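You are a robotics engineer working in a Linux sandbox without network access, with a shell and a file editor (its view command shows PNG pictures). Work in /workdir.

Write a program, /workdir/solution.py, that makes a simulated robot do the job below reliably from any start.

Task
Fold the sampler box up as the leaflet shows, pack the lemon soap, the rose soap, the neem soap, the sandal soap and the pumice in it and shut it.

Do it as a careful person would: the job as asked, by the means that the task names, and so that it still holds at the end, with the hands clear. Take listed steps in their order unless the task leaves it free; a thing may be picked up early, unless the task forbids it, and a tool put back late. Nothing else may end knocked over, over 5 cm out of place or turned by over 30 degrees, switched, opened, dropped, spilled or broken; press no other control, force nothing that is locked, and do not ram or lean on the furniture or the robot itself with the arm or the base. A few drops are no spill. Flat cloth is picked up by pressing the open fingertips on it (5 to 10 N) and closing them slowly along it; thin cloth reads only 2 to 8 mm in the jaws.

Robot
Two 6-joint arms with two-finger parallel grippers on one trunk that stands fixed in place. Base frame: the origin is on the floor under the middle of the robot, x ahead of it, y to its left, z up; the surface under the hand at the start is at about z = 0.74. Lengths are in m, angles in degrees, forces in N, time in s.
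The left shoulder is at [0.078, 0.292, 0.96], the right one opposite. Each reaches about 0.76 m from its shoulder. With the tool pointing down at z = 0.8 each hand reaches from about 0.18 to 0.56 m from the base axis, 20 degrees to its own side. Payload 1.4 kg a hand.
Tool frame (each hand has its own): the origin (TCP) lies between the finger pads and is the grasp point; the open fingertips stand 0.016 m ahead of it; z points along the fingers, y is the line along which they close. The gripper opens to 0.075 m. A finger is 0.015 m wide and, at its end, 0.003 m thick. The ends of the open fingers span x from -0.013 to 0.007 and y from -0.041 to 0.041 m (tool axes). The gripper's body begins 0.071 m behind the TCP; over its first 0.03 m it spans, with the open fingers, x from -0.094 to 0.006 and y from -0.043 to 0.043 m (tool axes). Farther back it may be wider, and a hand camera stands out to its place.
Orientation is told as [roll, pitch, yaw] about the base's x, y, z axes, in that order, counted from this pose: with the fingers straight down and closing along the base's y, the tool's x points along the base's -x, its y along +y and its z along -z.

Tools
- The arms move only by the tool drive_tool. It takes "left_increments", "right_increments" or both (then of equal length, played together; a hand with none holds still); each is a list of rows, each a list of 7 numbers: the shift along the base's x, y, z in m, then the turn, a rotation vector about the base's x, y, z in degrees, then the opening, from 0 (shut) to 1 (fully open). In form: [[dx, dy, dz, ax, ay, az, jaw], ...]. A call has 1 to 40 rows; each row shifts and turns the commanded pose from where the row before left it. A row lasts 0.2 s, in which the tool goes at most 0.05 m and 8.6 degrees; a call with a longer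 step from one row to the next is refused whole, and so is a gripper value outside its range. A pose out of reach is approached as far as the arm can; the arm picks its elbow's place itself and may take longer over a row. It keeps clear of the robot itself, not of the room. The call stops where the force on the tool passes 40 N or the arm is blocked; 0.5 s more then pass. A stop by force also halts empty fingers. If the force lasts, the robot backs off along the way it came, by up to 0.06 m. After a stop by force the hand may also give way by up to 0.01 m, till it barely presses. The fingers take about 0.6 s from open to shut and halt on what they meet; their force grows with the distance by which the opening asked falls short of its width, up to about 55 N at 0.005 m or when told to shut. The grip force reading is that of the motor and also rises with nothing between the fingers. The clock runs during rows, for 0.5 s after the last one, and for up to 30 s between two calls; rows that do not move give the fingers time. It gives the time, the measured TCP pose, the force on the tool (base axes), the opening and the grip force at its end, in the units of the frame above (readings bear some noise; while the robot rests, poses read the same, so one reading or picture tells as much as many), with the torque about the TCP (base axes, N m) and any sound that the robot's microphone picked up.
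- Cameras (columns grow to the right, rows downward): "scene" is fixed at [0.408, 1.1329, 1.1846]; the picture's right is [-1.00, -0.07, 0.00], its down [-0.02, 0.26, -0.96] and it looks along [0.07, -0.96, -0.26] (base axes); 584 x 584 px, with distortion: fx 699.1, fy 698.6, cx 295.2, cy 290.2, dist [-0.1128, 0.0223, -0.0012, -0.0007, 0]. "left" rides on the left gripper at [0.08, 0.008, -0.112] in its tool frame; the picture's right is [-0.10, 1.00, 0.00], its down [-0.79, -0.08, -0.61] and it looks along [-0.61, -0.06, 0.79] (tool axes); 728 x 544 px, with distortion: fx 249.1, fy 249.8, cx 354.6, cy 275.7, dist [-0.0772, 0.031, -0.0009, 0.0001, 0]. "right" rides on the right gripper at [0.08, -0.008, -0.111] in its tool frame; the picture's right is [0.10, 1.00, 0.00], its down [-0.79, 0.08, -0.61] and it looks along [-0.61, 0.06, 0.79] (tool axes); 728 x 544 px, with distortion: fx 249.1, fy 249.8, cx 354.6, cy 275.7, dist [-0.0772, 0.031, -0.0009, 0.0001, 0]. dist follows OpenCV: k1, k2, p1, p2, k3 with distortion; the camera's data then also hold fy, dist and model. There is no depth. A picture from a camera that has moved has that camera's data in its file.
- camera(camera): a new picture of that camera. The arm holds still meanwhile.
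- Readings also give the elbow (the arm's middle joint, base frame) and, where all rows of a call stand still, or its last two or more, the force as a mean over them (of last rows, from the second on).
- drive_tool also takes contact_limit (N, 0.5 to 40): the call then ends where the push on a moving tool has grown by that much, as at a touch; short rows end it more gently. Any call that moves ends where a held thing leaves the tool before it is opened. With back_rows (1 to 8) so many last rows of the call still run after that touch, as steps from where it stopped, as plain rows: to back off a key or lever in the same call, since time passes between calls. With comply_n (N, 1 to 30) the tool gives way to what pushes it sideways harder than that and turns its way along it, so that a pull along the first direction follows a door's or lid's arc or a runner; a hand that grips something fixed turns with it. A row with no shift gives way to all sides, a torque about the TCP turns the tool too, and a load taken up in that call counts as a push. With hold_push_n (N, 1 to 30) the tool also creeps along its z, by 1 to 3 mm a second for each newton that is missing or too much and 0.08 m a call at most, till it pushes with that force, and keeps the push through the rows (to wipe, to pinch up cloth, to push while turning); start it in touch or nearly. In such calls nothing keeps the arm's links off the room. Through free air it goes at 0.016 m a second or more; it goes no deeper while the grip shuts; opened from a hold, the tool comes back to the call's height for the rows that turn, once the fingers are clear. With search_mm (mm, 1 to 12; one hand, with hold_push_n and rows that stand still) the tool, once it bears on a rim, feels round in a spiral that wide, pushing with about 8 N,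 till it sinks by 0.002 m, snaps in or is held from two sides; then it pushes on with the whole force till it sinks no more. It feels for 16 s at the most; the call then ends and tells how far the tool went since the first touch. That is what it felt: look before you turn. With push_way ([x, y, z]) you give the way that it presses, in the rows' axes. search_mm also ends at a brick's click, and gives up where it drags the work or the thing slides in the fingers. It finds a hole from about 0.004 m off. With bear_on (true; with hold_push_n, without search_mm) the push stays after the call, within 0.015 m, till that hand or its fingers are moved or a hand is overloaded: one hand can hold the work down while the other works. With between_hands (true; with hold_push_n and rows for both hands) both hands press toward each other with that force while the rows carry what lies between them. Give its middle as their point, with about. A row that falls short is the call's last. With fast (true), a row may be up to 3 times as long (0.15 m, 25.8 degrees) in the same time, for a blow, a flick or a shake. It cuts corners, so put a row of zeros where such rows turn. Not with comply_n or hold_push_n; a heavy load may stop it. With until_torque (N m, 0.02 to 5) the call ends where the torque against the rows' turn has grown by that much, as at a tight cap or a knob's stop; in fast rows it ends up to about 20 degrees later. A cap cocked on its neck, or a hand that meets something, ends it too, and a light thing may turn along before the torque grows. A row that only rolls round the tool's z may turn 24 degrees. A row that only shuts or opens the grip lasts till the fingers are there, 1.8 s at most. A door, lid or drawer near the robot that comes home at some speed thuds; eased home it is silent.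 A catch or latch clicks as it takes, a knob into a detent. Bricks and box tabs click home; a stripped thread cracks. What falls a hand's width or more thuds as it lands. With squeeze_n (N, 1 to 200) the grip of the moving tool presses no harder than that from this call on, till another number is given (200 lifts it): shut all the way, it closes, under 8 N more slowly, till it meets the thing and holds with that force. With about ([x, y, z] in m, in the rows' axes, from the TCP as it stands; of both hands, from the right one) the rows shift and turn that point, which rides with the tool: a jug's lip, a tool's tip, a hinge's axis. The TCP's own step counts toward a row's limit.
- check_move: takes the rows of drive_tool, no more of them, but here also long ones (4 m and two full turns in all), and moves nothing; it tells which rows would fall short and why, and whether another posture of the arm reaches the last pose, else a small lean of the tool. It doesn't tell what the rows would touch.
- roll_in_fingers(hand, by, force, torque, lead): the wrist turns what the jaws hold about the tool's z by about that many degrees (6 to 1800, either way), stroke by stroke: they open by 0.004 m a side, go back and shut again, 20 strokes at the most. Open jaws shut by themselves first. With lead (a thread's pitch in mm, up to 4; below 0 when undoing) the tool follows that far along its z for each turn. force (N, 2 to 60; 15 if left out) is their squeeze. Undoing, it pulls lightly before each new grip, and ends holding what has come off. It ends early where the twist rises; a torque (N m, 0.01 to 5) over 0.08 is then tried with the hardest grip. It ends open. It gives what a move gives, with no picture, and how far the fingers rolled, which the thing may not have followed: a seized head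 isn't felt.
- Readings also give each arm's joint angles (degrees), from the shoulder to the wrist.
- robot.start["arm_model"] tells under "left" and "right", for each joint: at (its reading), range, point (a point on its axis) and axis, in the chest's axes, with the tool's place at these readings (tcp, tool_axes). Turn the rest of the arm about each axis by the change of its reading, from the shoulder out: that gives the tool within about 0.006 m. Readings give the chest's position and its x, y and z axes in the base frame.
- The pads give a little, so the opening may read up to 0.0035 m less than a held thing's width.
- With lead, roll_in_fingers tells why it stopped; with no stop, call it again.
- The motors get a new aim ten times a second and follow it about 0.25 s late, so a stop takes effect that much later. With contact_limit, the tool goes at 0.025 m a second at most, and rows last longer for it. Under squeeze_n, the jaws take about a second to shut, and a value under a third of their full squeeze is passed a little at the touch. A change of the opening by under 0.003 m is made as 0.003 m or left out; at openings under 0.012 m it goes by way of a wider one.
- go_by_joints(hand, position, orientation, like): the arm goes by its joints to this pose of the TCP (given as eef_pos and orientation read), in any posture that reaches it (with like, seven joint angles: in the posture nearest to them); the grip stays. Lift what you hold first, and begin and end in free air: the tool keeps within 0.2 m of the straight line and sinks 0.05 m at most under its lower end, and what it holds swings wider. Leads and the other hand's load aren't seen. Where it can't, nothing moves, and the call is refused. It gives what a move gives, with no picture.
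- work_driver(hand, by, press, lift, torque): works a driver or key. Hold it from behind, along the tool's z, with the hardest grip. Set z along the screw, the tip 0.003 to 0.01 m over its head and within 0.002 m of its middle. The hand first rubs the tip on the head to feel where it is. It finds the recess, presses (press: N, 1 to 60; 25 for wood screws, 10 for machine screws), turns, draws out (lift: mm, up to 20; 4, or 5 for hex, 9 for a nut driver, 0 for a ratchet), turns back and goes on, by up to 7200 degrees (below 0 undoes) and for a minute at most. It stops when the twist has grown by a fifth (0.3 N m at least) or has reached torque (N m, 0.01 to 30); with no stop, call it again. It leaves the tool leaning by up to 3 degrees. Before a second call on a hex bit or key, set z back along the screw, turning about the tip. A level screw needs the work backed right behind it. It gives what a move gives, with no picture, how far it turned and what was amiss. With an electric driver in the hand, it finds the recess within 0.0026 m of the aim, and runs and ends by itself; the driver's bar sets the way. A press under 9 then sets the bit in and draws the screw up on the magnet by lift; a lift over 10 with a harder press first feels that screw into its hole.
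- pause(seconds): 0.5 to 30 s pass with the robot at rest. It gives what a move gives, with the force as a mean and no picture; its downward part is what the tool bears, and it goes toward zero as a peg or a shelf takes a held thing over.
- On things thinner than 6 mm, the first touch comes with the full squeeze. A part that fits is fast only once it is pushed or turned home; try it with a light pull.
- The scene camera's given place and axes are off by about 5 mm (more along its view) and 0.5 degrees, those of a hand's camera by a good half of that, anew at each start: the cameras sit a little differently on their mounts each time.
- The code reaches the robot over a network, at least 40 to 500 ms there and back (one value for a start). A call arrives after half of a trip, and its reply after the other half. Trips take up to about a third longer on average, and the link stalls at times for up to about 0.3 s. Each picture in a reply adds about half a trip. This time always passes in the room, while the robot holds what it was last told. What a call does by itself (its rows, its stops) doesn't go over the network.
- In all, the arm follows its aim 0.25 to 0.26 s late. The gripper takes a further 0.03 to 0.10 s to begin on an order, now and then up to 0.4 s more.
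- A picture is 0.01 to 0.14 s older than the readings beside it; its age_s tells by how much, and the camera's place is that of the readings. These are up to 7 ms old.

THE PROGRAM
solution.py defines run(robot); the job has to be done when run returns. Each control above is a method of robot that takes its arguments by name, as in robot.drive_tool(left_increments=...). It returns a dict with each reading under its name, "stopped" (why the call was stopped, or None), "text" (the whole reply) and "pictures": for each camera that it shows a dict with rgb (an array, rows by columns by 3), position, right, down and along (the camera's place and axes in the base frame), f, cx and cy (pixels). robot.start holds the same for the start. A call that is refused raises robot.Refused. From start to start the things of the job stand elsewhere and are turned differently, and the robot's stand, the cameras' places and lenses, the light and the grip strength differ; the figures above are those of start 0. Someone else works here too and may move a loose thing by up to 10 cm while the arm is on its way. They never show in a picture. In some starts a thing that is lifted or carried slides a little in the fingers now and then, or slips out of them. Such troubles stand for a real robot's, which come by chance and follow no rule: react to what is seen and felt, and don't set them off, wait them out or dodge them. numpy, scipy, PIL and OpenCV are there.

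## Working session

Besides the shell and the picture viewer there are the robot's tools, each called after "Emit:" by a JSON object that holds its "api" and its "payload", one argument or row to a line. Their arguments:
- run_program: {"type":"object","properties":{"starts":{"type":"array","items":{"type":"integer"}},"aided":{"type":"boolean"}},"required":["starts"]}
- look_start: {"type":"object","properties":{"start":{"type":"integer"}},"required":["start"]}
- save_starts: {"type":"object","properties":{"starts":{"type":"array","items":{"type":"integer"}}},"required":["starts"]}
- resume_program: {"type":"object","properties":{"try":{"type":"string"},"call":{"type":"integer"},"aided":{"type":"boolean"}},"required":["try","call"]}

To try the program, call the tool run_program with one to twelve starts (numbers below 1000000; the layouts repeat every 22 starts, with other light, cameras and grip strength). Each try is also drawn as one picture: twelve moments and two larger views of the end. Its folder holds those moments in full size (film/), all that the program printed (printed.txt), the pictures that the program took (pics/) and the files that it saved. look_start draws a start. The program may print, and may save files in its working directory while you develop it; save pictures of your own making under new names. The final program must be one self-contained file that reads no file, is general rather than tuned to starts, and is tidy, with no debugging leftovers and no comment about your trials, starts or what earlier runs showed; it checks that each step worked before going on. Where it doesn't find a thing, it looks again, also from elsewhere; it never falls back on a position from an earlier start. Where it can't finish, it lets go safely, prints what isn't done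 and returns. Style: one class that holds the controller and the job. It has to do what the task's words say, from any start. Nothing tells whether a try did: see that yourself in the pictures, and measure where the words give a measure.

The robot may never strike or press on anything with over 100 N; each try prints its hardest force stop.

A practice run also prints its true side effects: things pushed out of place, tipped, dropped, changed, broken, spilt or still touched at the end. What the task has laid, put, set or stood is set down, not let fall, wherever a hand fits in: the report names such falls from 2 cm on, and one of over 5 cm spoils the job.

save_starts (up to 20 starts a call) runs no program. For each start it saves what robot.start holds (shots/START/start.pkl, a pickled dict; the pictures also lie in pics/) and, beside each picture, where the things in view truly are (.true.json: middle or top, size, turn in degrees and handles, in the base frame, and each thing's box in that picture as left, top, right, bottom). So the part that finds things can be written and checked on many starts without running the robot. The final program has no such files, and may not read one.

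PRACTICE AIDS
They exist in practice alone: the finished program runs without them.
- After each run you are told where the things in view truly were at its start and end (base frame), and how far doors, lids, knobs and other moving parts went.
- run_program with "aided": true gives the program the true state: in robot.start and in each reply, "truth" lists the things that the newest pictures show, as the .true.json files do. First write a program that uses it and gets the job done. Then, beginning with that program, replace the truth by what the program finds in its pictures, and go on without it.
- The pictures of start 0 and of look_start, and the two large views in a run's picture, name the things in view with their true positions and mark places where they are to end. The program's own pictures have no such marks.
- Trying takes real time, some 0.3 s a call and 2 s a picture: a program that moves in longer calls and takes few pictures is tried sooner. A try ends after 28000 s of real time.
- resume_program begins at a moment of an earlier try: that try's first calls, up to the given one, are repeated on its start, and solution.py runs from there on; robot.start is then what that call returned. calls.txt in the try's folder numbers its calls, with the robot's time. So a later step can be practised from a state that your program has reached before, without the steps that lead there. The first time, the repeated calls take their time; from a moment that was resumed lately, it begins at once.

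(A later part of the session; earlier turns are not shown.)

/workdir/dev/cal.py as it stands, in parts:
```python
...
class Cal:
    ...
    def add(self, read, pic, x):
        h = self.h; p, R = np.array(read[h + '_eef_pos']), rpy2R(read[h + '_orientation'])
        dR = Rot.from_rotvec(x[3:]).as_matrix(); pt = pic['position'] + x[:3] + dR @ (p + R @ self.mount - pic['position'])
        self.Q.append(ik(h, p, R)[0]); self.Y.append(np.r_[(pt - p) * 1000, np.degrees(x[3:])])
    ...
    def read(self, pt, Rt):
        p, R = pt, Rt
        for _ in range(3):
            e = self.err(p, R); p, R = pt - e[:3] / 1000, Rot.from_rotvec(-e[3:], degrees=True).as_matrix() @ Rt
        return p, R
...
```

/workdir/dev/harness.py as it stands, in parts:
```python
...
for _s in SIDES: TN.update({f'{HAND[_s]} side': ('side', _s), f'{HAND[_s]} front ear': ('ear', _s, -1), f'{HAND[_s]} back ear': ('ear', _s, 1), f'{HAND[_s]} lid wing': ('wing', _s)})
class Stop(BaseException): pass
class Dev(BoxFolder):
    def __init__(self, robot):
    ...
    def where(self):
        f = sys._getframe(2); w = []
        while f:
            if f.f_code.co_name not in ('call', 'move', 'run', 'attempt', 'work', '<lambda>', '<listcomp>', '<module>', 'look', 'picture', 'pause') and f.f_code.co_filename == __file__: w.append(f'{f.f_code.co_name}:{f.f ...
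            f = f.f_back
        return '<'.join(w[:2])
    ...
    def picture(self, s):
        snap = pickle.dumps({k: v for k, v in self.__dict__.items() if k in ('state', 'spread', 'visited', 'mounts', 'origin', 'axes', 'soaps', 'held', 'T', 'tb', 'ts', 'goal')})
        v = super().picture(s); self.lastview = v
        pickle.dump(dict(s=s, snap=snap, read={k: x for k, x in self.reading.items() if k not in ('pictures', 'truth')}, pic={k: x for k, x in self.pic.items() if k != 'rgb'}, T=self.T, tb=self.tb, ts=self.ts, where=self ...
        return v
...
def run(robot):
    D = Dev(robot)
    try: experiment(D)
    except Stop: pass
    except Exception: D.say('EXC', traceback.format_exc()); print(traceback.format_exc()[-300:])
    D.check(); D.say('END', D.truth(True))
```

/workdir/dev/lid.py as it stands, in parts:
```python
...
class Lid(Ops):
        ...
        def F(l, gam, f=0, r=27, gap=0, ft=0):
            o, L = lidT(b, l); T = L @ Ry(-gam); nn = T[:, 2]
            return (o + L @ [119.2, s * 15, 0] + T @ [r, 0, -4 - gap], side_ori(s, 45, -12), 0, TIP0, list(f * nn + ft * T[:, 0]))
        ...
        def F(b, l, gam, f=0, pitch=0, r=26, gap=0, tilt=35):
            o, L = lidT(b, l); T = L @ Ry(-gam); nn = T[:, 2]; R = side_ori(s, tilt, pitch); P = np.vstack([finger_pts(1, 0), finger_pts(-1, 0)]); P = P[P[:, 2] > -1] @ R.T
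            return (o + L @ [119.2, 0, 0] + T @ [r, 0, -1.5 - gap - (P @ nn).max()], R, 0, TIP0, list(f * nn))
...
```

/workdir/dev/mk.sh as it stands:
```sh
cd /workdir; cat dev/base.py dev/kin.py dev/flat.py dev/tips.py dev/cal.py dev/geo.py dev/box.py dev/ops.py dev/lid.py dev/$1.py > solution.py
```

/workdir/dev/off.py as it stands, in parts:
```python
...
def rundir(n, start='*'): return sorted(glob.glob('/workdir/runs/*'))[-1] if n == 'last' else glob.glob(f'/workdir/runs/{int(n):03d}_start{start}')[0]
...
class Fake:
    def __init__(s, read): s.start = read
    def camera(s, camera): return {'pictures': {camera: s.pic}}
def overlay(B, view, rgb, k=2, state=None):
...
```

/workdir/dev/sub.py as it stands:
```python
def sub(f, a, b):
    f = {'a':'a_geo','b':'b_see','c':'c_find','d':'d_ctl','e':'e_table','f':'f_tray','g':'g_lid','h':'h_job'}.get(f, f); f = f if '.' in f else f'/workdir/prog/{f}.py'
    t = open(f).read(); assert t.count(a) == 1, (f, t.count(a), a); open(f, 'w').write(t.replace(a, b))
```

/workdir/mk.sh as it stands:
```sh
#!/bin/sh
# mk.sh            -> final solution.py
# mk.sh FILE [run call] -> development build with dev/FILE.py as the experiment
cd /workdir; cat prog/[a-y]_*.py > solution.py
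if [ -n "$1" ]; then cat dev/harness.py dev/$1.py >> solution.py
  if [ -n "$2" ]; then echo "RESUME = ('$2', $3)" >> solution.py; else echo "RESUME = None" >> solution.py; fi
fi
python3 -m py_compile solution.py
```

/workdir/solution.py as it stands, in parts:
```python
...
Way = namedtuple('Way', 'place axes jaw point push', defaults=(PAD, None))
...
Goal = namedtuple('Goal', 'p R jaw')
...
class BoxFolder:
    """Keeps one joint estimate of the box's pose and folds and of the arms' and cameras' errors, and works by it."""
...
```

Emit:
{"api": "run_program", "payload": {
  "starts": [2,14,19,21,6,11,13,18],
  "aided": true
}}

```text
start 2: the program crashed; ended at 0 s after 0 calls; force stops 0; side effects: none; picture: runs/071_start2/film.png
truly, at the start (base frame, m): sampler box middle [0.464, -0.068, 0.741], turned 84.0 degrees; lemon soap middle [0.292, 0.175, 0.749], turned -82.0 degrees; sampler box inside top [0.462, -0.067, 0.743], turned 84.0 degrees; rose soap middle [0.388, -0.307, 0.749], turned 58.0 degrees; neem soap middle [0.218, 0.152, 0.749], turned 132.0 degrees; sandal soap middle [0.287, -0.242, 0.749], turned -108.0 degrees; pumice middle [0.385, 0.175, 0.749], turned 57.0 degrees; sampler box right lid wing middle [0.299, 0.047, 0.741], turned to 0.0 degrees (shut 90.0, open 0.0); sampler box right back ear middle [0.388, 0.048, 0.741], turned to 0.0 degrees (shut 90.0, open 0.0); sampler box lid middle [0.292, -0.048, 0.741], turned to -0.0 degrees (shut 90.0, open 0.0); sampler box back wall middle [0.375, -0.058, 0.741], turned to -0.0 degrees (shut 90.0, open 0.0); sampler box left lid wing middle [0.278, -0.143, 0.741], turned to 0.0 degrees (shut 90.0, open 0.0); sampler box right side middle [0.476, 0.038, 0.741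], turned to -0.0 degrees (shut 90.0, open 0.0); sampler box lid flap middle [0.213, -0.04, 0.741], turned to 0.0 degrees (shut 90.0, open 0.0); sampler box left back ear middle [0.364, -0.163, 0.741], turned to 0.0 degrees (shut 90.0, open 0.0); sampler box left side middle [0.452, -0.173, 0.741], turned to -0.0 degrees (shut 90.0, open 0.0)
truly, at the end (base frame, m): sampler box middle [0.464, -0.068, 0.741], turned 84.0 degrees; lemon soap middle [0.292, 0.175, 0.749], turned -82.0 degrees; sampler box inside top [0.462, -0.067, 0.743], turned 84.0 degrees; rose soap middle [0.388, -0.307, 0.749], turned 58.0 degrees; neem soap middle [0.218, 0.152, 0.749], turned 132.0 degrees; sandal soap middle [0.287, -0.242, 0.749], turned -108.0 degrees; pumice middle [0.385, 0.175, 0.749], turned 57.0 degrees; sampler box right lid wing middle [0.299, 0.047, 0.741], turned to 0.0 degrees (shut 90.0, open 0.0); sampler box right back ear middle [0.388, 0.048, 0.741], turned to 0.0 degrees (shut 90.0, open 0.0); sampler box lid middle [0.292, -0.048, 0.741], turned to -0.0 degrees (shut 90.0, open 0.0); sampler box back wall middle [0.375, -0.058, 0.741], turned to -0.0 degrees (shut 90.0, open 0.0); sampler box left lid wing middle [0.278, -0.143, 0.741], turned to 0.0 degrees (shut 90.0, open 0.0); sampler box right side middle [0.476, 0.038, 0.741], turned to -0.0 degrees (shut 90.0, open 0.0); sampler box lid flap middle [0.213, -0.04, 0.741], turned to 0.0 degrees (shut 90.0, open 0.0); sampler box left back ear middle [0.364, -0.163, 0.741], turned to 0.0 degrees (shut 90.0, open 0.0); sampler box left side middle [0.452, -0.173, 0.741], turned to -0.0 degrees (shut 90.0, open 0.0)
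truly, parts that move: sampler box right lid wing turns from 90 (shut) to 0 (open) degrees: 0 at the start, 0 to 0 on the way, 0 at the end; sampler box right back ear turns from 90 (shut) to 0 (open) degrees: 0 at the start, 0 to 0 on the way, 0 at the end; sampler box lid turns from 90 (shut) to 0 (open) degrees: -0 at the start, -0 to -0 on the way, -0 at the end; sampler box back wall turns from 90 (shut) to 0 (open) degrees: -0 at the start, -0 to -0 on the way, -0 at the end; sampler box left lid wing turns from 90 (shut) to 0 (open) degrees: 0 at the start, 0 to 0 on the way, 0 at the end; sampler box right side turns from 90 (shut) to 0 (open) degrees: -0 at the start, -0 to -0 on the way, -0 at the end; sampler box lid flap turns from 90 (shut) to 0 (open) degrees: 0 at the start, 0 to 0 on the way, 0 at the end; sampler box left back ear turns from 90 (shut) to 0 (open) degrees: 0 at the start, 0 to 0 on the way, 0 at the end
", line 1451, in picture
    snap = pickle.dumps({k: v for k, v in self.__dict__.items() if k in ('state', 'spread', 'visited', 'mounts', 'origin', 'axes', 'soaps', 'held', 'T', 'tb', 'ts', 'goal')})
_pickle.PicklingError: Can't pickle <class '<run_path>.Goal'>: import of module '<run_path>' failed

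Traceback (most recent call last):
  File "solution.py", line 1465, in run
    D.check(); D.say('END', D.truth(True))
    ~~~~~~~^^
  File "solution.py", line 1459, in check
    pickle.dump({k: ({a: b for a, b in v.items() if a != 'pictures'} if k == 'reading' else v) for k, v in self.__dict__.items() if k not in ('robot', 'out', 'pic', 'lastview')}, open(f'ck/{self.n}.pkl', 'wb'))
    ~~~~~~~~~~~^^^^^^^^^^^^^^^^^^^^^^^^^^^^^^^^^^^^^^^^^^^^^^^^^^^^^^^^^^^^^^^^^^^^^^^^^^^^^^^^^^^^^^^^^^^^^^^^^^^^^^^^^^^^^^^^^^^^^^^^^^^^^^^^^^^^^^^^^^^^^^^^^^^^^^^^^^^^^^^^^^^^^^^^^^^^^^^^^^^^^^^^^^^^^^^^^^^
_pickle.PicklingError: Can't pickle <class '<run_path>.Goal'>: import of module '<run_path>' failed

start 14: the program crashed; ended at 0 s after 0 calls; force stops 0; side effects: none; picture: runs/071_start14/film.png
truly, at the start (base frame, m): sampler box middle [0.453, -0.155, 0.741], turned -100.0 degrees; lemon soap middle [0.709, 0.011, 0.749], turned 147.0 degrees; sampler box inside top [0.454, -0.155, 0.743], turned -100.0 degrees; rose soap middle [0.427, -0.352, 0.749], turned 37.0 degrees; neem soap middle [0.569, 0.017, 0.749], turned -59.0 degrees; sandal soap middle [0.524, -0.386, 0.749], turned 147.0 degrees; pumice middle [0.384, 0.109, 0.749], turned 50.0 degrees; sampler box left front ear middle [0.382, -0.035, 0.741], turned to -0.0 degrees (shut 90.0, open 0.0); sampler box right front ear middle [0.345, -0.244, 0.741], turned to -0.0 degrees (shut 90.0, open 0.0); sampler box left side middle [0.471, -0.05, 0.741], turned to -0.0 degrees (shut 90.0, open 0.0); sampler box inner wall middle [0.31, -0.13, 0.741], turned to -0.0 degrees (shut 90.0, open 0.0); sampler box wall top middle [0.337, -0.135, 0.741], turned to -0.0 degrees (shut 90.0,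 open 0.0); sampler box front wall middle [0.365, -0.139, 0.741], turned to -0.0 degrees (shut 90.0, open 0.0); sampler box right side middle [0.435, -0.259, 0.741], turned to -0.0 degrees (shut 90.0, open 0.0); sampler box left back ear middle [0.558, -0.065, 0.741], turned to 0.0 degrees (shut 90.0, open 0.0); sampler box right back ear middle [0.522, -0.274, 0.741], turned to 0.0 degrees (shut 90.0, open 0.0)
truly, at the end (base frame, m): sampler box middle [0.453, -0.155, 0.741], turned -100.0 degrees; lemon soap middle [0.709, 0.011, 0.749], turned 147.0 degrees; sampler box inside top [0.454, -0.155, 0.743], turned -100.0 degrees; rose soap middle [0.427, -0.352, 0.749], turned 37.0 degrees; neem soap middle [0.569, 0.017, 0.749], turned -59.0 degrees; sandal soap middle [0.524, -0.386, 0.749], turned 147.0 degrees; pumice middle [0.384, 0.109, 0.749], turned 50.0 degrees; sampler box left front ear middle [0.382, -0.035, 0.741], turned to -0.0 degrees (shut 90.0, open 0.0); sampler box right front ear middle [0.345, -0.244, 0.741], turned to -0.0 degrees (shut 90.0, open 0.0); sampler box left side middle [0.471, -0.05, 0.741], turned to -0.0 degrees (shut 90.0, open 0.0); sampler box inner wall middle [0.31, -0.13, 0.741], turned to -0.0 degrees (shut 90.0, open 0.0); sampler box wall top middle [0.337, -0.135, 0.741], turned to -0.0 degrees (shut 90.0, open 0.0); sampler box front wall middle [0.365, -0.139, 0.741], turned to -0.0 degrees (shut 90.0, open 0.0); sampler box right side middle [0.435, -0.259, 0.741], turned to -0.0 degrees (shut 90.0, open 0.0); sampler box left back ear middle [0.558, -0.065, 0.741], turned to 0.0 degrees (shut 90.0, open 0.0); sampler box right back ear middle [0.522, -0.274, 0.741], turned to 0.0 degrees (shut 90.0, open 0.0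)
truly, parts that move: sampler box left front ear turns from 90 (shut) to 0 (open) degrees: -0 at the start, -0 to -0 on the way, -0 at the end; sampler box right front ear turns from 90 (shut) to 0 (open) degrees: -0 at the start, -0 to -0 on the way, -0 at the end; sampler box left side turns from 90 (shut) to 0 (open) degrees: -0 at the start, -0 to -0 on the way, -0 at the end; sampler box inner wall turns from 90 (shut) to 0 (open) degrees: -0 at the start, -0 to -0 on the way, -0 at the end; sampler box wall top turns from 90 (shut) to 0 (open) degrees: -0 at the start, -0 to -0 on the way, -0 at the end; sampler box front wall turns from 90 (shut) to 0 (open) degrees: -0 at the start, -0 to -0 on the way, -0 at the end; sampler box right side turns from 90 (shut) to 0 (open) degrees: -0 at the start, -0 to -0 on the way, -0 at the end; sampler box left back ear turns from 90 (shut) to 0 (open) degrees: 0 at the start, 0 to 0 on the way, 0 at the end
", line 1451, in picture
    snap = pickle.dumps({k: v for k, v in self.__dict__.items() if k in ('state', 'spread', 'visited', 'mounts', 'origin', 'axes', 'soaps', 'held', 'T', 'tb', 'ts', 'goal')})
_pickle.PicklingError: Can't pickle <class '<run_path>.Goal'>: import of module '<run_path>' failed

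Traceback (most recent call last):
  File "solution.py", line 1465, in run
    D.check(); D.say('END', D.truth(True))
    ~~~~~~~^^
  File "solution.py", line 1459, in check
    pickle.dump({k: ({a: b for a, b in v.items() if a != 'pictures'} if k == 'reading' else v) for k, v in self.__dict__.items() if k not in ('robot', 'out', 'pic', 'lastview')}, open(f'ck/{self.n}.pkl', 'wb'))
    ~~~~~~~~~~~^^^^^^^^^^^^^^^^^^^^^^^^^^^^^^^^^^^^^^^^^^^^^^^^^^^^^^^^^^^^^^^^^^^^^^^^^^^^^^^^^^^^^^^^^^^^^^^^^^^^^^^^^^^^^^^^^^^^^^^^^^^^^^^^^^^^^^^^^^^^^^^^^^^^^^^^^^^^^^^^^^^^^^^^^^^^^^^^^^^^^^^^^^^^^^^^^^^
_pickle.PicklingError: Can't pickle <class '<run_path>.Goal'>: import of module '<run_path>' failed

start 19: the program crashed; ended at 0 s after 0 calls; force stops 0; side effects: none; picture: runs/071_start19/film.png
truly, at the start (base frame, m): sampler box middle [0.396, 0.035, 0.741], turned -104.0 degrees; lemon soap middle [0.503, 0.334, 0.749], turned 13.0 degrees; sampler box inside top [0.398, 0.034, 0.743], turned -104.0 degrees; rose soap middle [0.383, -0.178, 0.749], turned -13.0 degrees; neem soap middle [0.607, 0.293, 0.749], turned -144.0 degrees; sandal soap middle [0.485, -0.22, 0.749], turned -87.0 degrees; pumice middle [0.376, 0.251, 0.749], turned -40.0 degrees; sampler box right side middle [0.37, -0.068, 0.741], turned to -0.0 degrees (shut 90.0, open 0.0); sampler box right front ear middle [0.282, -0.045, 0.741], turned to -0.0 degrees (shut 90.0, open 0.0); sampler box right back ear middle [0.456, -0.09, 0.741], turned to 0.0 degrees (shut 90.0, open 0.0); sampler box front wall middle [0.31, 0.057, 0.741], turned to -0.0 degrees (shut 90.0, open 0.0); sampler box wall top middle [0.283, 0.064, 0.741], turned to -0.0 degrees (shut 90.0, open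 0.0); sampler box inner wall middle [0.256, 0.071, 0.741], turned to -0.0 degrees (shut 90.0, open 0.0); sampler box back wall middle [0.483, 0.013, 0.741], turned to -0.0 degrees (shut 90.0, open 0.0); sampler box right lid wing middle [0.543, -0.101, 0.741], turned to 0.0 degrees (shut 90.0, open 0.0); sampler box left side middle [0.423, 0.138, 0.741], turned to -0.0 degrees (shut 90.0, open 0.0)
truly, at the end (base frame, m): sampler box middle [0.396, 0.035, 0.741], turned -104.0 degrees; lemon soap middle [0.503, 0.334, 0.749], turned 13.0 degrees; sampler box inside top [0.398, 0.034, 0.743], turned -104.0 degrees; rose soap middle [0.383, -0.178, 0.749], turned -13.0 degrees; neem soap middle [0.607, 0.293, 0.749], turned -144.0 degrees; sandal soap middle [0.485, -0.22, 0.749], turned -87.0 degrees; pumice middle [0.376, 0.251, 0.749], turned -40.0 degrees; sampler box right side middle [0.37, -0.068, 0.741], turned to -0.0 degrees (shut 90.0, open 0.0); sampler box right front ear middle [0.282, -0.045, 0.741], turned to -0.0 degrees (shut 90.0, open 0.0); sampler box right back ear middle [0.456, -0.09, 0.741], turned to 0.0 degrees (shut 90.0, open 0.0); sampler box front wall middle [0.31, 0.057, 0.741], turned to -0.0 degrees (shut 90.0, open 0.0); sampler box wall top middle [0.283, 0.064, 0.741], turned to -0.0 degrees (shut 90.0, open 0.0); sampler box inner wall middle [0.256, 0.071, 0.741], turned to -0.0 degrees (shut 90.0, open 0.0); sampler box back wall middle [0.483, 0.013, 0.741], turned to -0.0 degrees (shut 90.0, open 0.0); sampler box right lid wing middle [0.543, -0.101, 0.741], turned to 0.0 degrees (shut 90.0, open 0.0); sampler box left side middle [0.423, 0.138, 0.741], turned to -0.0 degrees (shut 90.0, open 0.0)
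truly, parts that move: sampler box right side turns from 90 (shut) to 0 (open) degrees: -0 at the start, -0 to -0 on the way, -0 at the end; sampler box right front ear turns from 90 (shut) to 0 (open) degrees: -0 at the start, -0 to -0 on the way, -0 at the end; sampler box right back ear turns from 90 (shut) to 0 (open) degrees: 0 at the start, 0 to 0 on the way, 0 at the end; sampler box front wall turns from 90 (shut) to 0 (open) degrees: -0 at the start, -0 to -0 on the way, -0 at the end; sampler box wall top turns from 90 (shut) to 0 (open) degrees: -0 at the start, -0 to -0 on the way, -0 at the end; sampler box inner wall turns from 90 (shut) to 0 (open) degrees: -0 at the start, -0 to -0 on the way, -0 at the end; sampler box back wall turns from 90 (shut) to 0 (open) degrees: -0 at the start, -0 to -0 on the way, -0 at the end; sampler box right lid wing turns from 90 (shut) to 0 (open) degrees: 0 at the start, 0 to 0 on the way, 0 at the end
", line 1451, in picture
    snap = pickle.dumps({k: v for k, v in self.__dict__.items() if k in ('state', 'spread', 'visited', 'mounts', 'origin', 'axes', 'soaps', 'held', 'T', 'tb', 'ts', 'goal')})
_pickle.PicklingError: Can't pickle <class '<run_path>.Goal'>: import of module '<run_path>' failed

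Traceback (most recent call last):
  File "solution.py", line 1465, in run
    D.check(); D.say('END', D.truth(True))
    ~~~~~~~^^
  File "solution.py", line 1459, in check
    pickle.dump({k: ({a: b for a, b in v.items() if a != 'pictures'} if k == 'reading' else v) for k, v in self.__dict__.items() if k not in ('robot', 'out', 'pic', 'lastview')}, open(f'ck/{self.n}.pkl', 'wb'))
    ~~~~~~~~~~~^^^^^^^^^^^^^^^^^^^^^^^^^^^^^^^^^^^^^^^^^^^^^^^^^^^^^^^^^^^^^^^^^^^^^^^^^^^^^^^^^^^^^^^^^^^^^^^^^^^^^^^^^^^^^^^^^^^^^^^^^^^^^^^^^^^^^^^^^^^^^^^^^^^^^^^^^^^^^^^^^^^^^^^^^^^^^^^^^^^^^^^^^^^^^^^^^^^
_pickle.PicklingError: Can't pickle <class '<run_path>.Goal'>: import of module '<run_path>' failed

start 21: the program crashed; ended at 0 s after 0 calls; force stops 0; side effects: none; picture: runs/071_start21/film.png
truly, at the start (base frame, m): sampler box middle [0.466, -0.124, 0.741], turned -121.0 degrees; lemon soap middle [0.419, 0.082, 0.749], turned 40.0 degrees; sampler box inside top [0.467, -0.125, 0.743], turned -121.0 degrees; rose soap middle [0.522, -0.41, 0.749], turned 44.0 degrees; neem soap middle [0.542, 0.071, 0.749], turned 70.0 degrees; sandal soap middle [0.424, -0.34, 0.749], turned -32.0 degrees; pumice middle [0.62, 0.054, 0.749], turned 37.0 degrees; sampler box right side middle [0.411, -0.215, 0.741], turned to -0.0 degrees (shut 90.0, open 0.0); sampler box right front ear middle [0.334, -0.168, 0.741], turned to -0.0 degrees (shut 90.0, open 0.0); sampler box inner wall middle [0.342, -0.049, 0.741], turned to -0.0 degrees (shut 90.0, open 0.0); sampler box right back ear middle [0.487, -0.261, 0.741], turned to 0.0 degrees (shut 90.0, open 0.0); sampler box left front ear middle [0.443, 0.014, 0.741], turned to -0.0 degrees (shut 90.0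, open 0.0); sampler box wall top middle [0.366, -0.063, 0.741], turned to -0.0 degrees (shut 90.0, open 0.0); sampler box front wall middle [0.389, -0.078, 0.741], turned to -0.0 degrees (shut 90.0, open 0.0); sampler box back wall middle [0.542, -0.17, 0.741], turned to -0.0 degrees (shut 90.0, open 0.0); sampler box right lid wing middle [0.567, -0.297, 0.741], turned to 0.0 degrees (shut 90.0, open 0.0)
truly, at the end (base frame, m): sampler box middle [0.466, -0.124, 0.741], turned -121.0 degrees; lemon soap middle [0.419, 0.082, 0.749], turned 40.0 degrees; sampler box inside top [0.467, -0.125, 0.743], turned -121.0 degrees; rose soap middle [0.522, -0.41, 0.749], turned 44.0 degrees; neem soap middle [0.542, 0.071, 0.749], turned 70.0 degrees; sandal soap middle [0.424, -0.34, 0.749], turned -32.0 degrees; pumice middle [0.62, 0.054, 0.749], turned 37.0 degrees; sampler box right side middle [0.411, -0.215, 0.741], turned to -0.0 degrees (shut 90.0, open 0.0); sampler box right front ear middle [0.334, -0.168, 0.741], turned to -0.0 degrees (shut 90.0, open 0.0); sampler box inner wall middle [0.342, -0.049, 0.741], turned to -0.0 degrees (shut 90.0, open 0.0); sampler box right back ear middle [0.487, -0.261, 0.741], turned to 0.0 degrees (shut 90.0, open 0.0); sampler box left front ear middle [0.443, 0.014, 0.741], turned to -0.0 degrees (shut 90.0, open 0.0); sampler box wall top middle [0.366, -0.063, 0.741], turned to -0.0 degrees (shut 90.0, open 0.0); sampler box front wall middle [0.389, -0.078, 0.741], turned to -0.0 degrees (shut 90.0, open 0.0); sampler box back wall middle [0.542, -0.17, 0.741], turned to -0.0 degrees (shut 90.0, open 0.0); sampler box right lid wing middle [0.567, -0.297, 0.741], turned to 0.0 degrees (shut 90.0, open 0.0)
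truly, parts that move: sampler box right side turns from 90 (shut) to 0 (open) degrees: -0 at the start, -0 to -0 on the way, -0 at the end; sampler box right front ear turns from 90 (shut) to 0 (open) degrees: -0 at the start, -0 to -0 on the way, -0 at the end; sampler box inner wall turns from 90 (shut) to 0 (open) degrees: -0 at the start, -0 to -0 on the way, -0 at the end; sampler box right back ear turns from 90 (shut) to 0 (open) degrees: 0 at the start, 0 to 0 on the way, 0 at the end; sampler box left front ear turns from 90 (shut) to 0 (open) degrees: -0 at the start, -0 to -0 on the way, -0 at the end; sampler box wall top turns from 90 (shut) to 0 (open) degrees: -0 at the start, -0 to -0 on the way, -0 at the end; sampler box front wall turns from 90 (shut) to 0 (open) degrees: -0 at the start, -0 to -0 on the way, -0 at the end; sampler box back wall turns from 90 (shut) to 0 (open) degrees: -0 at the start, -0 to -0 on the way, -0 at the end
", line 1451, in picture
    snap = pickle.dumps({k: v for k, v in self.__dict__.items() if k in ('state', 'spread', 'visited', 'mounts', 'origin', 'axes', 'soaps', 'held', 'T', 'tb', 'ts', 'goal')})
_pickle.PicklingError: Can't pickle <class '<run_path>.Goal'>: import of module '<run_path>' failed

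Traceback (most recent call last):
  File "solution.py", line 1465, in run
    D.check(); D.say('END', D.truth(True))
    ~~~~~~~^^
  File "solution.py", line 1459, in check
    pickle.dump({k: ({a: b for a, b in v.items() if a != 'pictures'} if k == 'reading' else v) for k, v in self.__dict__.items() if k not in ('robot', 'out', 'pic', 'lastview')}, open(f'ck/{self.n}.pkl', 'wb'))
    ~~~~~~~~~~~^^^^^^^^^^^^^^^^^^^^^^^^^^^^^^^^^^^^^^^^^^^^^^^^^^^^^^^^^^^^^^^^^^^^^^^^^^^^^^^^^^^^^^^^^^^^^^^^^^^^^^^^^^^^^^^^^^^^^^^^^^^^^^^^^^^^^^^^^^^^^^^^^^^^^^^^^^^^^^^^^^^^^^^^^^^^^^^^^^^^^^^^^^^^^^^^^^^
_pickle.PicklingError: Can't pickle <class '<run_path>.Goal'>: import of module '<run_path>' failed

start 6: the program crashed; ended at 0 s after 0 calls; force stops 0; side effects: none; picture: runs/071_start6/film.png
truly, at the start (base frame, m): sampler box middle [0.381, -0.091, 0.741], turned -105.0 degrees; lemon soap middle [0.229, 0.129, 0.749], turned -110.0 degrees; sampler box inside top [0.383, -0.092, 0.743], turned -105.0 degrees; rose soap middle [0.247, -0.261, 0.749], turned 167.0 degrees; neem soap middle [0.298, 0.153, 0.749], turned 119.0 degrees; sandal soap middle [0.389, -0.365, 0.749], turned 97.0 degrees; pumice middle [0.493, 0.126, 0.749], turned -88.0 degrees; sampler box right side middle [0.353, -0.194, 0.741], turned to -0.0 degrees (shut 90.0, open 0.0); sampler box left front ear middle [0.322, 0.035, 0.741], turned to -0.0 degrees (shut 90.0, open 0.0); sampler box right back ear middle [0.438, -0.217, 0.741], turned to 0.0 degrees (shut 90.0, open 0.0); sampler box inner wall middle [0.241, -0.053, 0.741], turned to 0.0 degrees (shut 90.0, open 0.0); sampler box wall top middle [0.268, -0.06, 0.741], turned to -0.0 degrees (shut 90.0, open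 0.0); sampler box front wall middle [0.295, -0.068, 0.741], turned to -0.0 degrees (shut 90.0, open 0.0); sampler box right front ear middle [0.266, -0.17, 0.741], turned to -0.0 degrees (shut 90.0, open 0.0); sampler box back wall middle [0.467, -0.115, 0.741], turned to -0.0 degrees (shut 90.0, open 0.0); sampler box left side middle [0.409, 0.011, 0.741], turned to -0.0 degrees (shut 90.0, open 0.0)
truly, at the end (base frame, m): sampler box middle [0.381, -0.091, 0.741], turned -105.0 degrees; lemon soap middle [0.229, 0.129, 0.749], turned -110.0 degrees; sampler box inside top [0.383, -0.092, 0.743], turned -105.0 degrees; rose soap middle [0.247, -0.261, 0.749], turned 167.0 degrees; neem soap middle [0.298, 0.153, 0.749], turned 119.0 degrees; sandal soap middle [0.389, -0.365, 0.749], turned 97.0 degrees; pumice middle [0.493, 0.126, 0.749], turned -88.0 degrees; sampler box right side middle [0.353, -0.194, 0.741], turned to -0.0 degrees (shut 90.0, open 0.0); sampler box left front ear middle [0.322, 0.035, 0.741], turned to -0.0 degrees (shut 90.0, open 0.0); sampler box right back ear middle [0.438, -0.217, 0.741], turned to 0.0 degrees (shut 90.0, open 0.0); sampler box inner wall middle [0.241, -0.053, 0.741], turned to 0.0 degrees (shut 90.0, open 0.0); sampler box wall top middle [0.268, -0.06, 0.741], turned to -0.0 degrees (shut 90.0, open 0.0); sampler box front wall middle [0.295, -0.068, 0.741], turned to -0.0 degrees (shut 90.0, open 0.0); sampler box right front ear middle [0.266, -0.17, 0.741], turned to -0.0 degrees (shut 90.0, open 0.0); sampler box back wall middle [0.467, -0.115, 0.741], turned to -0.0 degrees (shut 90.0, open 0.0); sampler box left side middle [0.409, 0.011, 0.741], turned to -0.0 degrees (shut 90.0, open 0.0)
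truly, parts that move: sampler box right side turns from 90 (shut) to 0 (open) degrees: -0 at the start, -0 to -0 on the way, -0 at the end; sampler box left front ear turns from 90 (shut) to 0 (open) degrees: -0 at the start, -0 to -0 on the way, -0 at the end; sampler box right back ear turns from 90 (shut) to 0 (open) degrees: 0 at the start, 0 to 0 on the way, 0 at the end; sampler box inner wall turns from 90 (shut) to 0 (open) degrees: 0 at the start, 0 to 0 on the way, 0 at the end; sampler box wall top turns from 90 (shut) to 0 (open) degrees: -0 at the start, -0 to -0 on the way, -0 at the end; sampler box front wall turns from 90 (shut) to 0 (open) degrees: -0 at the start, -0 to -0 on the way, -0 at the end; sampler box right front ear turns from 90 (shut) to 0 (open) degrees: -0 at the start, -0 to -0 on the way, -0 at the end; sampler box back wall turns from 90 (shut) to 0 (open) degrees: -0 at the start, -0 to -0 on the way, -0 at the end
", line 1451, in picture
    snap = pickle.dumps({k: v for k, v in self.__dict__.items() if k in ('state', 'spread', 'visited', 'mounts', 'origin', 'axes', 'soaps', 'held', 'T', 'tb', 'ts', 'goal')})
_pickle.PicklingError: Can't pickle <class '<run_path>.Goal'>: import of module '<run_path>' failed

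Traceback (most recent call last):
  File "solution.py", line 1465, in run
    D.check(); D.say('END', D.truth(True))
    ~~~~~~~^^
  File "solution.py", line 1459, in check
    pickle.dump({k: ({a: b for a, b in v.items() if a != 'pictures'} if k == 'reading' else v) for k, v in self.__dict__.items() if k not in ('robot', 'out', 'pic', 'lastview')}, open(f'ck/{self.n}.pkl', 'wb'))
    ~~~~~~~~~~~^^^^^^^^^^^^^^^^^^^^^^^^^^^^^^^^^^^^^^^^^^^^^^^^^^^^^^^^^^^^^^^^^^^^^^^^^^^^^^^^^^^^^^^^^^^^^^^^^^^^^^^^^^^^^^^^^^^^^^^^^^^^^^^^^^^^^^^^^^^^^^^^^^^^^^^^^^^^^^^^^^^^^^^^^^^^^^^^^^^^^^^^^^^^^^^^^^^
_pickle.PicklingError: Can't pickle <class '<run_path>.Goal'>: import of module '<run_path>' failed

start 11: the program crashed; ended at 0 s after 0 calls; force stops 0; side effects: none; picture: runs/071_start11/film.png
truly, at the start (base frame, m): sampler box middle [0.367, -0.115, 0.741], turned 95.0 degrees; lemon soap middle [0.282, 0.071, 0.749], turned -44.0 degrees; sampler box inside top [0.366, -0.115, 0.743], turned 95.0 degrees; rose soap middle [0.293, -0.31, 0.749], turned 9.0 degrees; neem soap middle [0.266, 0.172, 0.749], turned 139.0 degrees; sandal soap middle [0.22, -0.306, 0.749], turned 170.0 degrees; pumice middle [0.379, 0.141, 0.749], turned -151.0 degrees; sampler box right back ear middle [0.269, -0.017, 0.741], turned to 0.0 degrees (shut 90.0, open 0.0); sampler box right side middle [0.358, -0.009, 0.741], turned to -0.0 degrees (shut 90.0, open 0.0); sampler box right lid wing middle [0.183, -0.036, 0.741], turned to 0.0 degrees (shut 90.0, open 0.0); sampler box left back ear middle [0.288, -0.228, 0.741], turned to 0.0 degrees (shut 90.0, open 0.0); sampler box back wall middle [0.278, -0.123, 0.741], turned to -0.0 degrees (shut 90.0, open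 0.0); sampler box left side middle [0.377, -0.221, 0.741], turned to -0.0 degrees (shut 90.0, open 0.0); sampler box left lid wing middle [0.2, -0.226, 0.741], turned to 0.0 degrees (shut 90.0, open 0.0); sampler box right front ear middle [0.448, -0.001, 0.741], turned to -0.0 degrees (shut 90.0, open 0.0); sampler box lid middle [0.195, -0.131, 0.741], turned to -0.0 degrees (shut 90.0, open 0.0)
truly, at the end (base frame, m): sampler box middle [0.367, -0.115, 0.741], turned 95.0 degrees; lemon soap middle [0.282, 0.071, 0.749], turned -44.0 degrees; sampler box inside top [0.366, -0.115, 0.743], turned 95.0 degrees; rose soap middle [0.293, -0.31, 0.749], turned 9.0 degrees; neem soap middle [0.266, 0.172, 0.749], turned 139.0 degrees; sandal soap middle [0.22, -0.306, 0.749], turned 170.0 degrees; pumice middle [0.379, 0.141, 0.749], turned -151.0 degrees; sampler box right back ear middle [0.269, -0.017, 0.741], turned to 0.0 degrees (shut 90.0, open 0.0); sampler box right side middle [0.358, -0.009, 0.741], turned to -0.0 degrees (shut 90.0, open 0.0); sampler box right lid wing middle [0.183, -0.036, 0.741], turned to 0.0 degrees (shut 90.0, open 0.0); sampler box left back ear middle [0.288, -0.228, 0.741], turned to 0.0 degrees (shut 90.0, open 0.0); sampler box back wall middle [0.278, -0.123, 0.741], turned to -0.0 degrees (shut 90.0, open 0.0); sampler box left side middle [0.377, -0.221, 0.741], turned to -0.0 degrees (shut 90.0, open 0.0); sampler box left lid wing middle [0.2, -0.226, 0.741], turned to 0.0 degrees (shut 90.0, open 0.0); sampler box right front ear middle [0.448, -0.001, 0.741], turned to -0.0 degrees (shut 90.0, open 0.0); sampler box lid middle [0.195, -0.131, 0.741], turned to -0.0 degrees (shut 90.0, open 0.0)
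truly, parts that move: sampler box right back ear turns from 90 (shut) to 0 (open) degrees: 0 at the start, 0 to 0 on the way, 0 at the end; sampler box right side turns from 90 (shut) to 0 (open) degrees: -0 at the start, -0 to -0 on the way, -0 at the end; sampler box right lid wing turns from 90 (shut) to 0 (open) degrees: 0 at the start, 0 to 0 on the way, 0 at the end; sampler box left back ear turns from 90 (shut) to 0 (open) degrees: 0 at the start, 0 to 0 on the way, 0 at the end; sampler box back wall turns from 90 (shut) to 0 (open) degrees: -0 at the start, -0 to -0 on the way, -0 at the end; sampler box left side turns from 90 (shut) to 0 (open) degrees: -0 at the start, -0 to -0 on the way, -0 at the end; sampler box left lid wing turns from 90 (shut) to 0 (open) degrees: 0 at the start, 0 to 0 on the way, 0 at the end; sampler box right front ear turns from 90 (shut) to 0 (open) degrees: -0 at the start, -0 to -0 on the way, -0 at the end
", line 1451, in picture
    snap = pickle.dumps({k: v for k, v in self.__dict__.items() if k in ('state', 'spread', 'visited', 'mounts', 'origin', 'axes', 'soaps', 'held', 'T', 'tb', 'ts', 'goal')})
_pickle.PicklingError: Can't pickle <class '<run_path>.Goal'>: import of module '<run_path>' failed

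Traceback (most recent call last):
  File "solution.py", line 1465, in run
    D.check(); D.say('END', D.truth(True))
    ~~~~~~~^^
  File "solution.py", line 1459, in check
    pickle.dump({k: ({a: b for a, b in v.items() if a != 'pictures'} if k == 'reading' else v) for k, v in self.__dict__.items() if k not in ('robot', 'out', 'pic', 'lastview')}, open(f'ck/{self.n}.pkl', 'wb'))
    ~~~~~~~~~~~^^^^^^^^^^^^^^^^^^^^^^^^^^^^^^^^^^^^^^^^^^^^^^^^^^^^^^^^^^^^^^^^^^^^^^^^^^^^^^^^^^^^^^^^^^^^^^^^^^^^^^^^^^^^^^^^^^^^^^^^^^^^^^^^^^^^^^^^^^^^^^^^^^^^^^^^^^^^^^^^^^^^^^^^^^^^^^^^^^^^^^^^^^^^^^^^^^^
_pickle.PicklingError: Can't pickle <class '<run_path>.Goal'>: import of module '<run_path>' failed

start 13: the program crashed; ended at 0 s after 0 calls; force stops 0; side effects: none; picture: runs/071_start13/film.png
truly, at the start (base frame, m): sampler box middle [0.439, 0.144, 0.741], turned -85.0 degrees; lemon soap middle [0.32, 0.323, 0.749], turned 29.0 degrees; sampler box inside top [0.441, 0.145, 0.743], turned -85.0 degrees; rose soap middle [0.293, -0.192, 0.749], turned 52.0 degrees; neem soap middle [0.453, 0.348, 0.749], turned -125.0 degrees; sandal soap middle [0.485, -0.145, 0.749], turned 99.0 degrees; pumice middle [0.592, 0.326, 0.749], turned -49.0 degrees; sampler box right front ear middle [0.358, 0.031, 0.741], turned to -0.0 degrees (shut 90.0, open 0.0); sampler box inner wall middle [0.295, 0.132, 0.741], turned to 0.0 degrees (shut 90.0, open 0.0); sampler box wall top middle [0.322, 0.135, 0.741], turned to -0.0 degrees (shut 90.0, open 0.0); sampler box right side middle [0.448, 0.039, 0.741], turned to -0.0 degrees (shut 90.0, open 0.0); sampler box front wall middle [0.35, 0.137, 0.741], turned to -0.0 degrees (shut 90.0, open 0.0); sampler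 box right back ear middle [0.536, 0.046, 0.741], turned to 0.0 degrees (shut 90.0, open 0.0); sampler box left front ear middle [0.34, 0.243, 0.741], turned to -0.0 degrees (shut 90.0, open 0.0); sampler box back wall middle [0.528, 0.152, 0.741], turned to -0.0 degrees (shut 90.0, open 0.0); sampler box left side middle [0.43, 0.25, 0.741], turned to -0.0 degrees (shut 90.0, open 0.0)
truly, at the end (base frame, m): sampler box middle [0.439, 0.144, 0.741], turned -85.0 degrees; lemon soap middle [0.32, 0.323, 0.749], turned 29.0 degrees; sampler box inside top [0.441, 0.145, 0.743], turned -85.0 degrees; rose soap middle [0.293, -0.192, 0.749], turned 52.0 degrees; neem soap middle [0.453, 0.348, 0.749], turned -125.0 degrees; sandal soap middle [0.485, -0.145, 0.749], turned 99.0 degrees; pumice middle [0.592, 0.326, 0.749], turned -49.0 degrees; sampler box right front ear middle [0.358, 0.031, 0.741], turned to -0.0 degrees (shut 90.0, open 0.0); sampler box inner wall middle [0.295, 0.132, 0.741], turned to 0.0 degrees (shut 90.0, open 0.0); sampler box wall top middle [0.322, 0.135, 0.741], turned to -0.0 degrees (shut 90.0, open 0.0); sampler box right side middle [0.448, 0.039, 0.741], turned to -0.0 degrees (shut 90.0, open 0.0); sampler box front wall middle [0.35, 0.137, 0.741], turned to -0.0 degrees (shut 90.0, open 0.0); sampler box right back ear middle [0.536, 0.046, 0.741], turned to 0.0 degrees (shut 90.0, open 0.0); sampler box left front ear middle [0.34, 0.243, 0.741], turned to -0.0 degrees (shut 90.0, open 0.0); sampler box back wall middle [0.528, 0.152, 0.741], turned to -0.0 degrees (shut 90.0, open 0.0); sampler box left side middle [0.43, 0.25, 0.741], turned to -0.0 degrees (shut 90.0, open 0.0)
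truly, parts that move: sampler box right front ear turns from 90 (shut) to 0 (open) degrees: -0 at the start, -0 to -0 on the way, -0 at the end; sampler box inner wall turns from 90 (shut) to 0 (open) degrees: 0 at the start, 0 to 0 on the way, 0 at the end; sampler box wall top turns from 90 (shut) to 0 (open) degrees: -0 at the start, -0 to -0 on the way, -0 at the end; sampler box right side turns from 90 (shut) to 0 (open) degrees: -0 at the start, -0 to -0 on the way, -0 at the end; sampler box front wall turns from 90 (shut) to 0 (open) degrees: -0 at the start, -0 to -0 on the way, -0 at the end; sampler box right back ear turns from 90 (shut) to 0 (open) degrees: 0 at the start, 0 to 0 on the way, 0 at the end; sampler box left front ear turns from 90 (shut) to 0 (open) degrees: -0 at the start, -0 to -0 on the way, -0 at the end; sampler box back wall turns from 90 (shut) to 0 (open) degrees: -0 at the start, -0 to -0 on the way, -0 at the end
", line 1451, in picture
    snap = pickle.dumps({k: v for k, v in self.__dict__.items() if k in ('state', 'spread', 'visited', 'mounts', 'origin', 'axes', 'soaps', 'held', 'T', 'tb', 'ts', 'goal')})
_pickle.PicklingError: Can't pickle <class '<run_path>.Goal'>: import of module '<run_path>' failed

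Traceback (most recent call last):
  File "solution.py", line 1465, in run
    D.check(); D.say('END', D.truth(True))
    ~~~~~~~^^
  File "solution.py", line 1459, in check
    pickle.dump({k: ({a: b for a, b in v.items() if a != 'pictures'} if k == 'reading' else v) for k, v in self.__dict__.items() if k not in ('robot', 'out', 'pic', 'lastview')}, open(f'ck/{self.n}.pkl', 'wb'))
    ~~~~~~~~~~~^^^^^^^^^^^^^^^^^^^^^^^^^^^^^^^^^^^^^^^^^^^^^^^^^^^^^^^^^^^^^^^^^^^^^^^^^^^^^^^^^^^^^^^^^^^^^^^^^^^^^^^^^^^^^^^^^^^^^^^^^^^^^^^^^^^^^^^^^^^^^^^^^^^^^^^^^^^^^^^^^^^^^^^^^^^^^^^^^^^^^^^^^^^^^^^^^^^
_pickle.PicklingError: Can't pickle <class '<run_path>.Goal'>: import of module '<run_path>' failed

start 18: the program crashed; ended at 0 s after 0 calls; force stops 0; side effects: none; picture: runs/071_start18/film.png
truly, at the start (base frame, m): sampler box middle [0.294, -0.065, 0.741], turned -106.0 degrees; lemon soap middle [0.54, 0.086, 0.749], turned -39.0 degrees; sampler box inside top [0.296, -0.065, 0.743], turned -106.0 degrees; rose soap middle [0.567, -0.248, 0.749], turned 110.0 degrees; neem soap middle [0.333, 0.188, 0.749], turned -40.0 degrees; sandal soap middle [0.249, -0.272, 0.749], turned -139.0 degrees; pumice middle [0.524, 0.184, 0.749], turned 78.0 degrees; sampler box right back ear middle [0.351, -0.191, 0.741], turned to 0.0 degrees (shut 90.0, open 0.0); sampler box back wall middle [0.38, -0.089, 0.741], turned to -0.0 degrees (shut 90.0, open 0.0); sampler box right side middle [0.266, -0.167, 0.741], turned to -0.0 degrees (shut 90.0, open 0.0); sampler box right lid wing middle [0.439, -0.204, 0.741], turned to 0.0 degrees (shut 90.0, open 0.0); sampler box lid middle [0.461, -0.111, 0.741], turned to -0.0 degrees (shut 90.0, open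 0.0); sampler box right front ear middle [0.179, -0.143, 0.741], turned to -0.0 degrees (shut 90.0, open 0.0); sampler box left back ear middle [0.408, 0.013, 0.741], turned to 0.0 degrees (shut 90.0, open 0.0); sampler box lid flap middle [0.538, -0.133, 0.741], turned to 0.0 degrees (shut 90.0, open 0.0); sampler box front wall middle [0.208, -0.041, 0.741], turned to -0.0 degrees (shut 90.0, open 0.0)
truly, at the end (base frame, m): sampler box middle [0.294, -0.065, 0.741], turned -106.0 degrees; lemon soap middle [0.54, 0.086, 0.749], turned -39.0 degrees; sampler box inside top [0.296, -0.065, 0.743], turned -106.0 degrees; rose soap middle [0.567, -0.248, 0.749], turned 110.0 degrees; neem soap middle [0.333, 0.188, 0.749], turned -40.0 degrees; sandal soap middle [0.249, -0.272, 0.749], turned -139.0 degrees; pumice middle [0.524, 0.184, 0.749], turned 78.0 degrees; sampler box right back ear middle [0.351, -0.191, 0.741], turned to 0.0 degrees (shut 90.0, open 0.0); sampler box back wall middle [0.38, -0.089, 0.741], turned to -0.0 degrees (shut 90.0, open 0.0); sampler box right side middle [0.266, -0.167, 0.741], turned to -0.0 degrees (shut 90.0, open 0.0); sampler box right lid wing middle [0.439, -0.204, 0.741], turned to 0.0 degrees (shut 90.0, open 0.0); sampler box lid middle [0.461, -0.111, 0.741], turned to -0.0 degrees (shut 90.0, open 0.0); sampler box right front ear middle [0.179, -0.143, 0.741], turned to -0.0 degrees (shut 90.0, open 0.0); sampler box left back ear middle [0.408, 0.013, 0.741], turned to 0.0 degrees (shut 90.0, open 0.0); sampler box lid flap middle [0.538, -0.133, 0.741], turned to 0.0 degrees (shut 90.0, open 0.0); sampler box front wall middle [0.208, -0.041, 0.741], turned to -0.0 degrees (shut 90.0, open 0.0)
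truly, parts that move: sampler box right back ear turns from 90 (shut) to 0 (open) degrees: 0 at the start, 0 to 0 on the way, 0 at the end; sampler box back wall turns from 90 (shut) to 0 (open) degrees: -0 at the start, -0 to -0 on the way, -0 at the end; sampler box right side turns from 90 (shut) to 0 (open) degrees: -0 at the start, -0 to -0 on the way, -0 at the end; sampler box right lid wing turns from 90 (shut) to 0 (open) degrees: 0 at the start, 0 to 0 on the way, 0 at the end; sampler box lid turns from 90 (shut) to 0 (open) degrees: -0 at the start, -0 to -0 on the way, -0 at the end; sampler box right front ear turns from 90 (shut) to 0 (open) degrees: -0 at the start, -0 to -0 on the way, -0 at the end; sampler box left back ear turns from 90 (shut) to 0 (open) degrees: 0 at the start, 0 to 0 on the way, 0 at the end; sampler box lid flap turns from 90 (shut) to 0 (open) degrees: 0 at the start, 0 to 0 on the way, 0 at the end
", line 1451, in picture
    snap = pickle.dumps({k: v for k, v in self.__dict__.items() if k in ('state', 'spread', 'visited', 'mounts', 'origin', 'axes', 'soaps', 'held', 'T', 'tb', 'ts', 'goal')})
_pickle.PicklingError: Can't pickle <class '<run_path>.Goal'>: import of module '<run_path>' failed

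Traceback (most recent call last):
  File "solution.py", line 1465, in run
    D.check(); D.say('END', D.truth(True))
    ~~~~~~~^^
  File "solution.py", line 1459, in check
    pickle.dump({k: ({a: b for a, b in v.items() if a != 'pictures'} if k == 'reading' else v) for k, v in self.__dict__.items() if k not in ('robot', 'out', 'pic', 'lastview')}, open(f'ck/{self.n}.pkl', 'wb'))
    ~~~~~~~~~~~^^^^^^^^^^^^^^^^^^^^^^^^^^^^^^^^^^^^^^^^^^^^^^^^^^^^^^^^^^^^^^^^^^^^^^^^^^^^^^^^^^^^^^^^^^^^^^^^^^^^^^^^^^^^^^^^^^^^^^^^^^^^^^^^^^^^^^^^^^^^^^^^^^^^^^^^^^^^^^^^^^^^^^^^^^^^^^^^^^^^^^^^^^^^^^^^^^^
_pickle.PicklingError: Can't pickle <class '<run_path>.Goal'>: import of module '<run_path>' failed
```

```bash
cd /workdir && rm -rf runs/071_* && python3 - <<'E'
exec(open('dev/sub.py').read())
sub('dev/harness.py',"class Stop(BaseException): pass","""class Stop(BaseException): pass
import types; sys.modules['sol'] = types.ModuleType('sol'); sys.modules['sol'].Goal = Goal; sys.modules['sol'].Way = Way; Goal.__module__ = Way.__module__ = 'sol'""")
sub('dev/harness.py',"f.f_code.co_filename == __file__","f.f_code.co_filename == run.__code__.co_filename")
E
cat >> dev/off.py <<'E'
import types; sys.modules['sol'] = types.ModuleType('sol'); sys.modules['sol'].Goal = Goal; sys.modules['sol'].Way = Way
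def lk(run, start, n=None):
    fs = sorted(glob.glob(rundir(run, start) + '/lk/*.pkl')); return [int(os.path.basename(f)[:4]) for f in fs] if n is None else pickle.load(open(rundir(run, start) + f'/lk/{n:04d}.pkl', 'rb'))
def revive(d, final=None):
    """a BoxFolder as it was before a logged picture, the view and the rgb"""
    rgb = cv2.imdecode(d['png'], 1)[..., ::-1]; F = Fake({**d['read'], 'text': ''}); F.pic = {**d['pic'], 'rgb': rgb}; B = BoxFolder(F); B.__dict__.update(pickle.loads(d['snap']))
    if final: B.__dict__.update({k: copy.deepcopy(final[k]) for k in ('state', 'spread', 'visited', 'mounts')})
    return B, B.picture(d['s']), rgb
def ck(run, start, n=None):
    fs = sorted(glob.glob(rundir(run, start) + '/ck/*.pkl'), key=lambda f: int(os.path.basename(f)[:-4])); return pickle.load(open(fs[-1] if n is None else rundir(run, start) + f'/ck/{n}.pkl', 'rb'))
E
sed -i "s/return {'pictures': {camera: s.pic}}/return {'pictures': {camera: s.pic}, 'text': ''}/" dev/off.py
cat > dev/smoke.py <<'E'
"""runs solution.py against a kinematic stand-in that only has the start pictures: catches crashes, nothing else"""
import runpy, pickle, os, sys, numpy as np
from scipy.spatial.transform import Rotation as Ro
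st = pickle.load(open(f'/workdir/shots/{sys.argv[1] if sys.argv[1:] else 20}/start.pkl', 'rb')); os.makedirs('/tmp/smoke', exist_ok=True); os.chdir('/tmp/smoke')
class R:
    Refused = KeyError; start = st; r = {**st, 'text': '', 'stopped': None}
    def camera(s, camera): return {**s.r, 'pictures': {camera: st['pictures'][camera]}}
    def pause(s, seconds): return s.r
    def drive_tool(s, **k):
        s.r = dict(s.r)
        for h in ('left', 'right'):
            for w in k.get(h + '_increments', []):
                assert np.linalg.norm(w[:3]) <= 0.05 and np.linalg.norm(w[3:6]) <= 8.6
                s.r[h + '_eef_pos'] = list(np.add(s.r[h + '_eef_pos'], w[:3])); s.r[h + '_gripper_width'] = max(0.003, w[6] * 0.075)
                s.r[h + '_orientation'] = list((Ro.from_rotvec(w[3:6], degrees=True) * Ro.from_euler('xyz', s.r[h + '_orientation'], degrees=True)).as_euler('xyz', degrees=True))
        return s.r
runpy.run_path('/workdir/solution.py')['run'](R())
E
sh mk.sh x1; python3 dev/smoke.py; cut -c1-150 /tmp/smoke/log.txt | head -12; tail -2 /tmp/smoke/log.txt
```

```text
#2 t0 survey:3<experiment:2 LOOK left ok 208/211 s3 0.1s 
#3 t0 survey:3<experiment:2 LOOK right ok 207/214 s5 0.1s 
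#4 t0 survey:3<experiment:2 LOOK scene ok 210/210 s1 0.1s 
#5 t0 travel:5<park:2 r@-61,-288,135 w75.0 F0,1,0  
#6 t0 travel:5<survey:10 l@-30,170,129 w75.0 F-0,0,0  
#7 t0 survey:11<experiment:2 LOOK left ok 161/195 s6 0.1s 
#8 t0 travel:5<survey:10 l@0,75,67 w75.0 F-0,0,0  
#9 t0 survey:11<experiment:2 LOOK left ok 166/177 s5 0.1s 
#10 t0 travel:5<survey:10 l@-5,55,83 w75.0 F-0,0,0  
#11 t0 survey:11<experiment:2 LOOK left ok 178/180 s7 0.1s 
#12 t0 travel:5<survey:10 l@11,63,53 w75.0 F-0,0,0  
#13 t0 survey:11<experiment:2 LOOK left ok 157/166 s12 0.1s 
#23 t0 survey:12<experiment:2 LOOK scene ok 196/196 s1 0.1s 
#23 t0 END 
```

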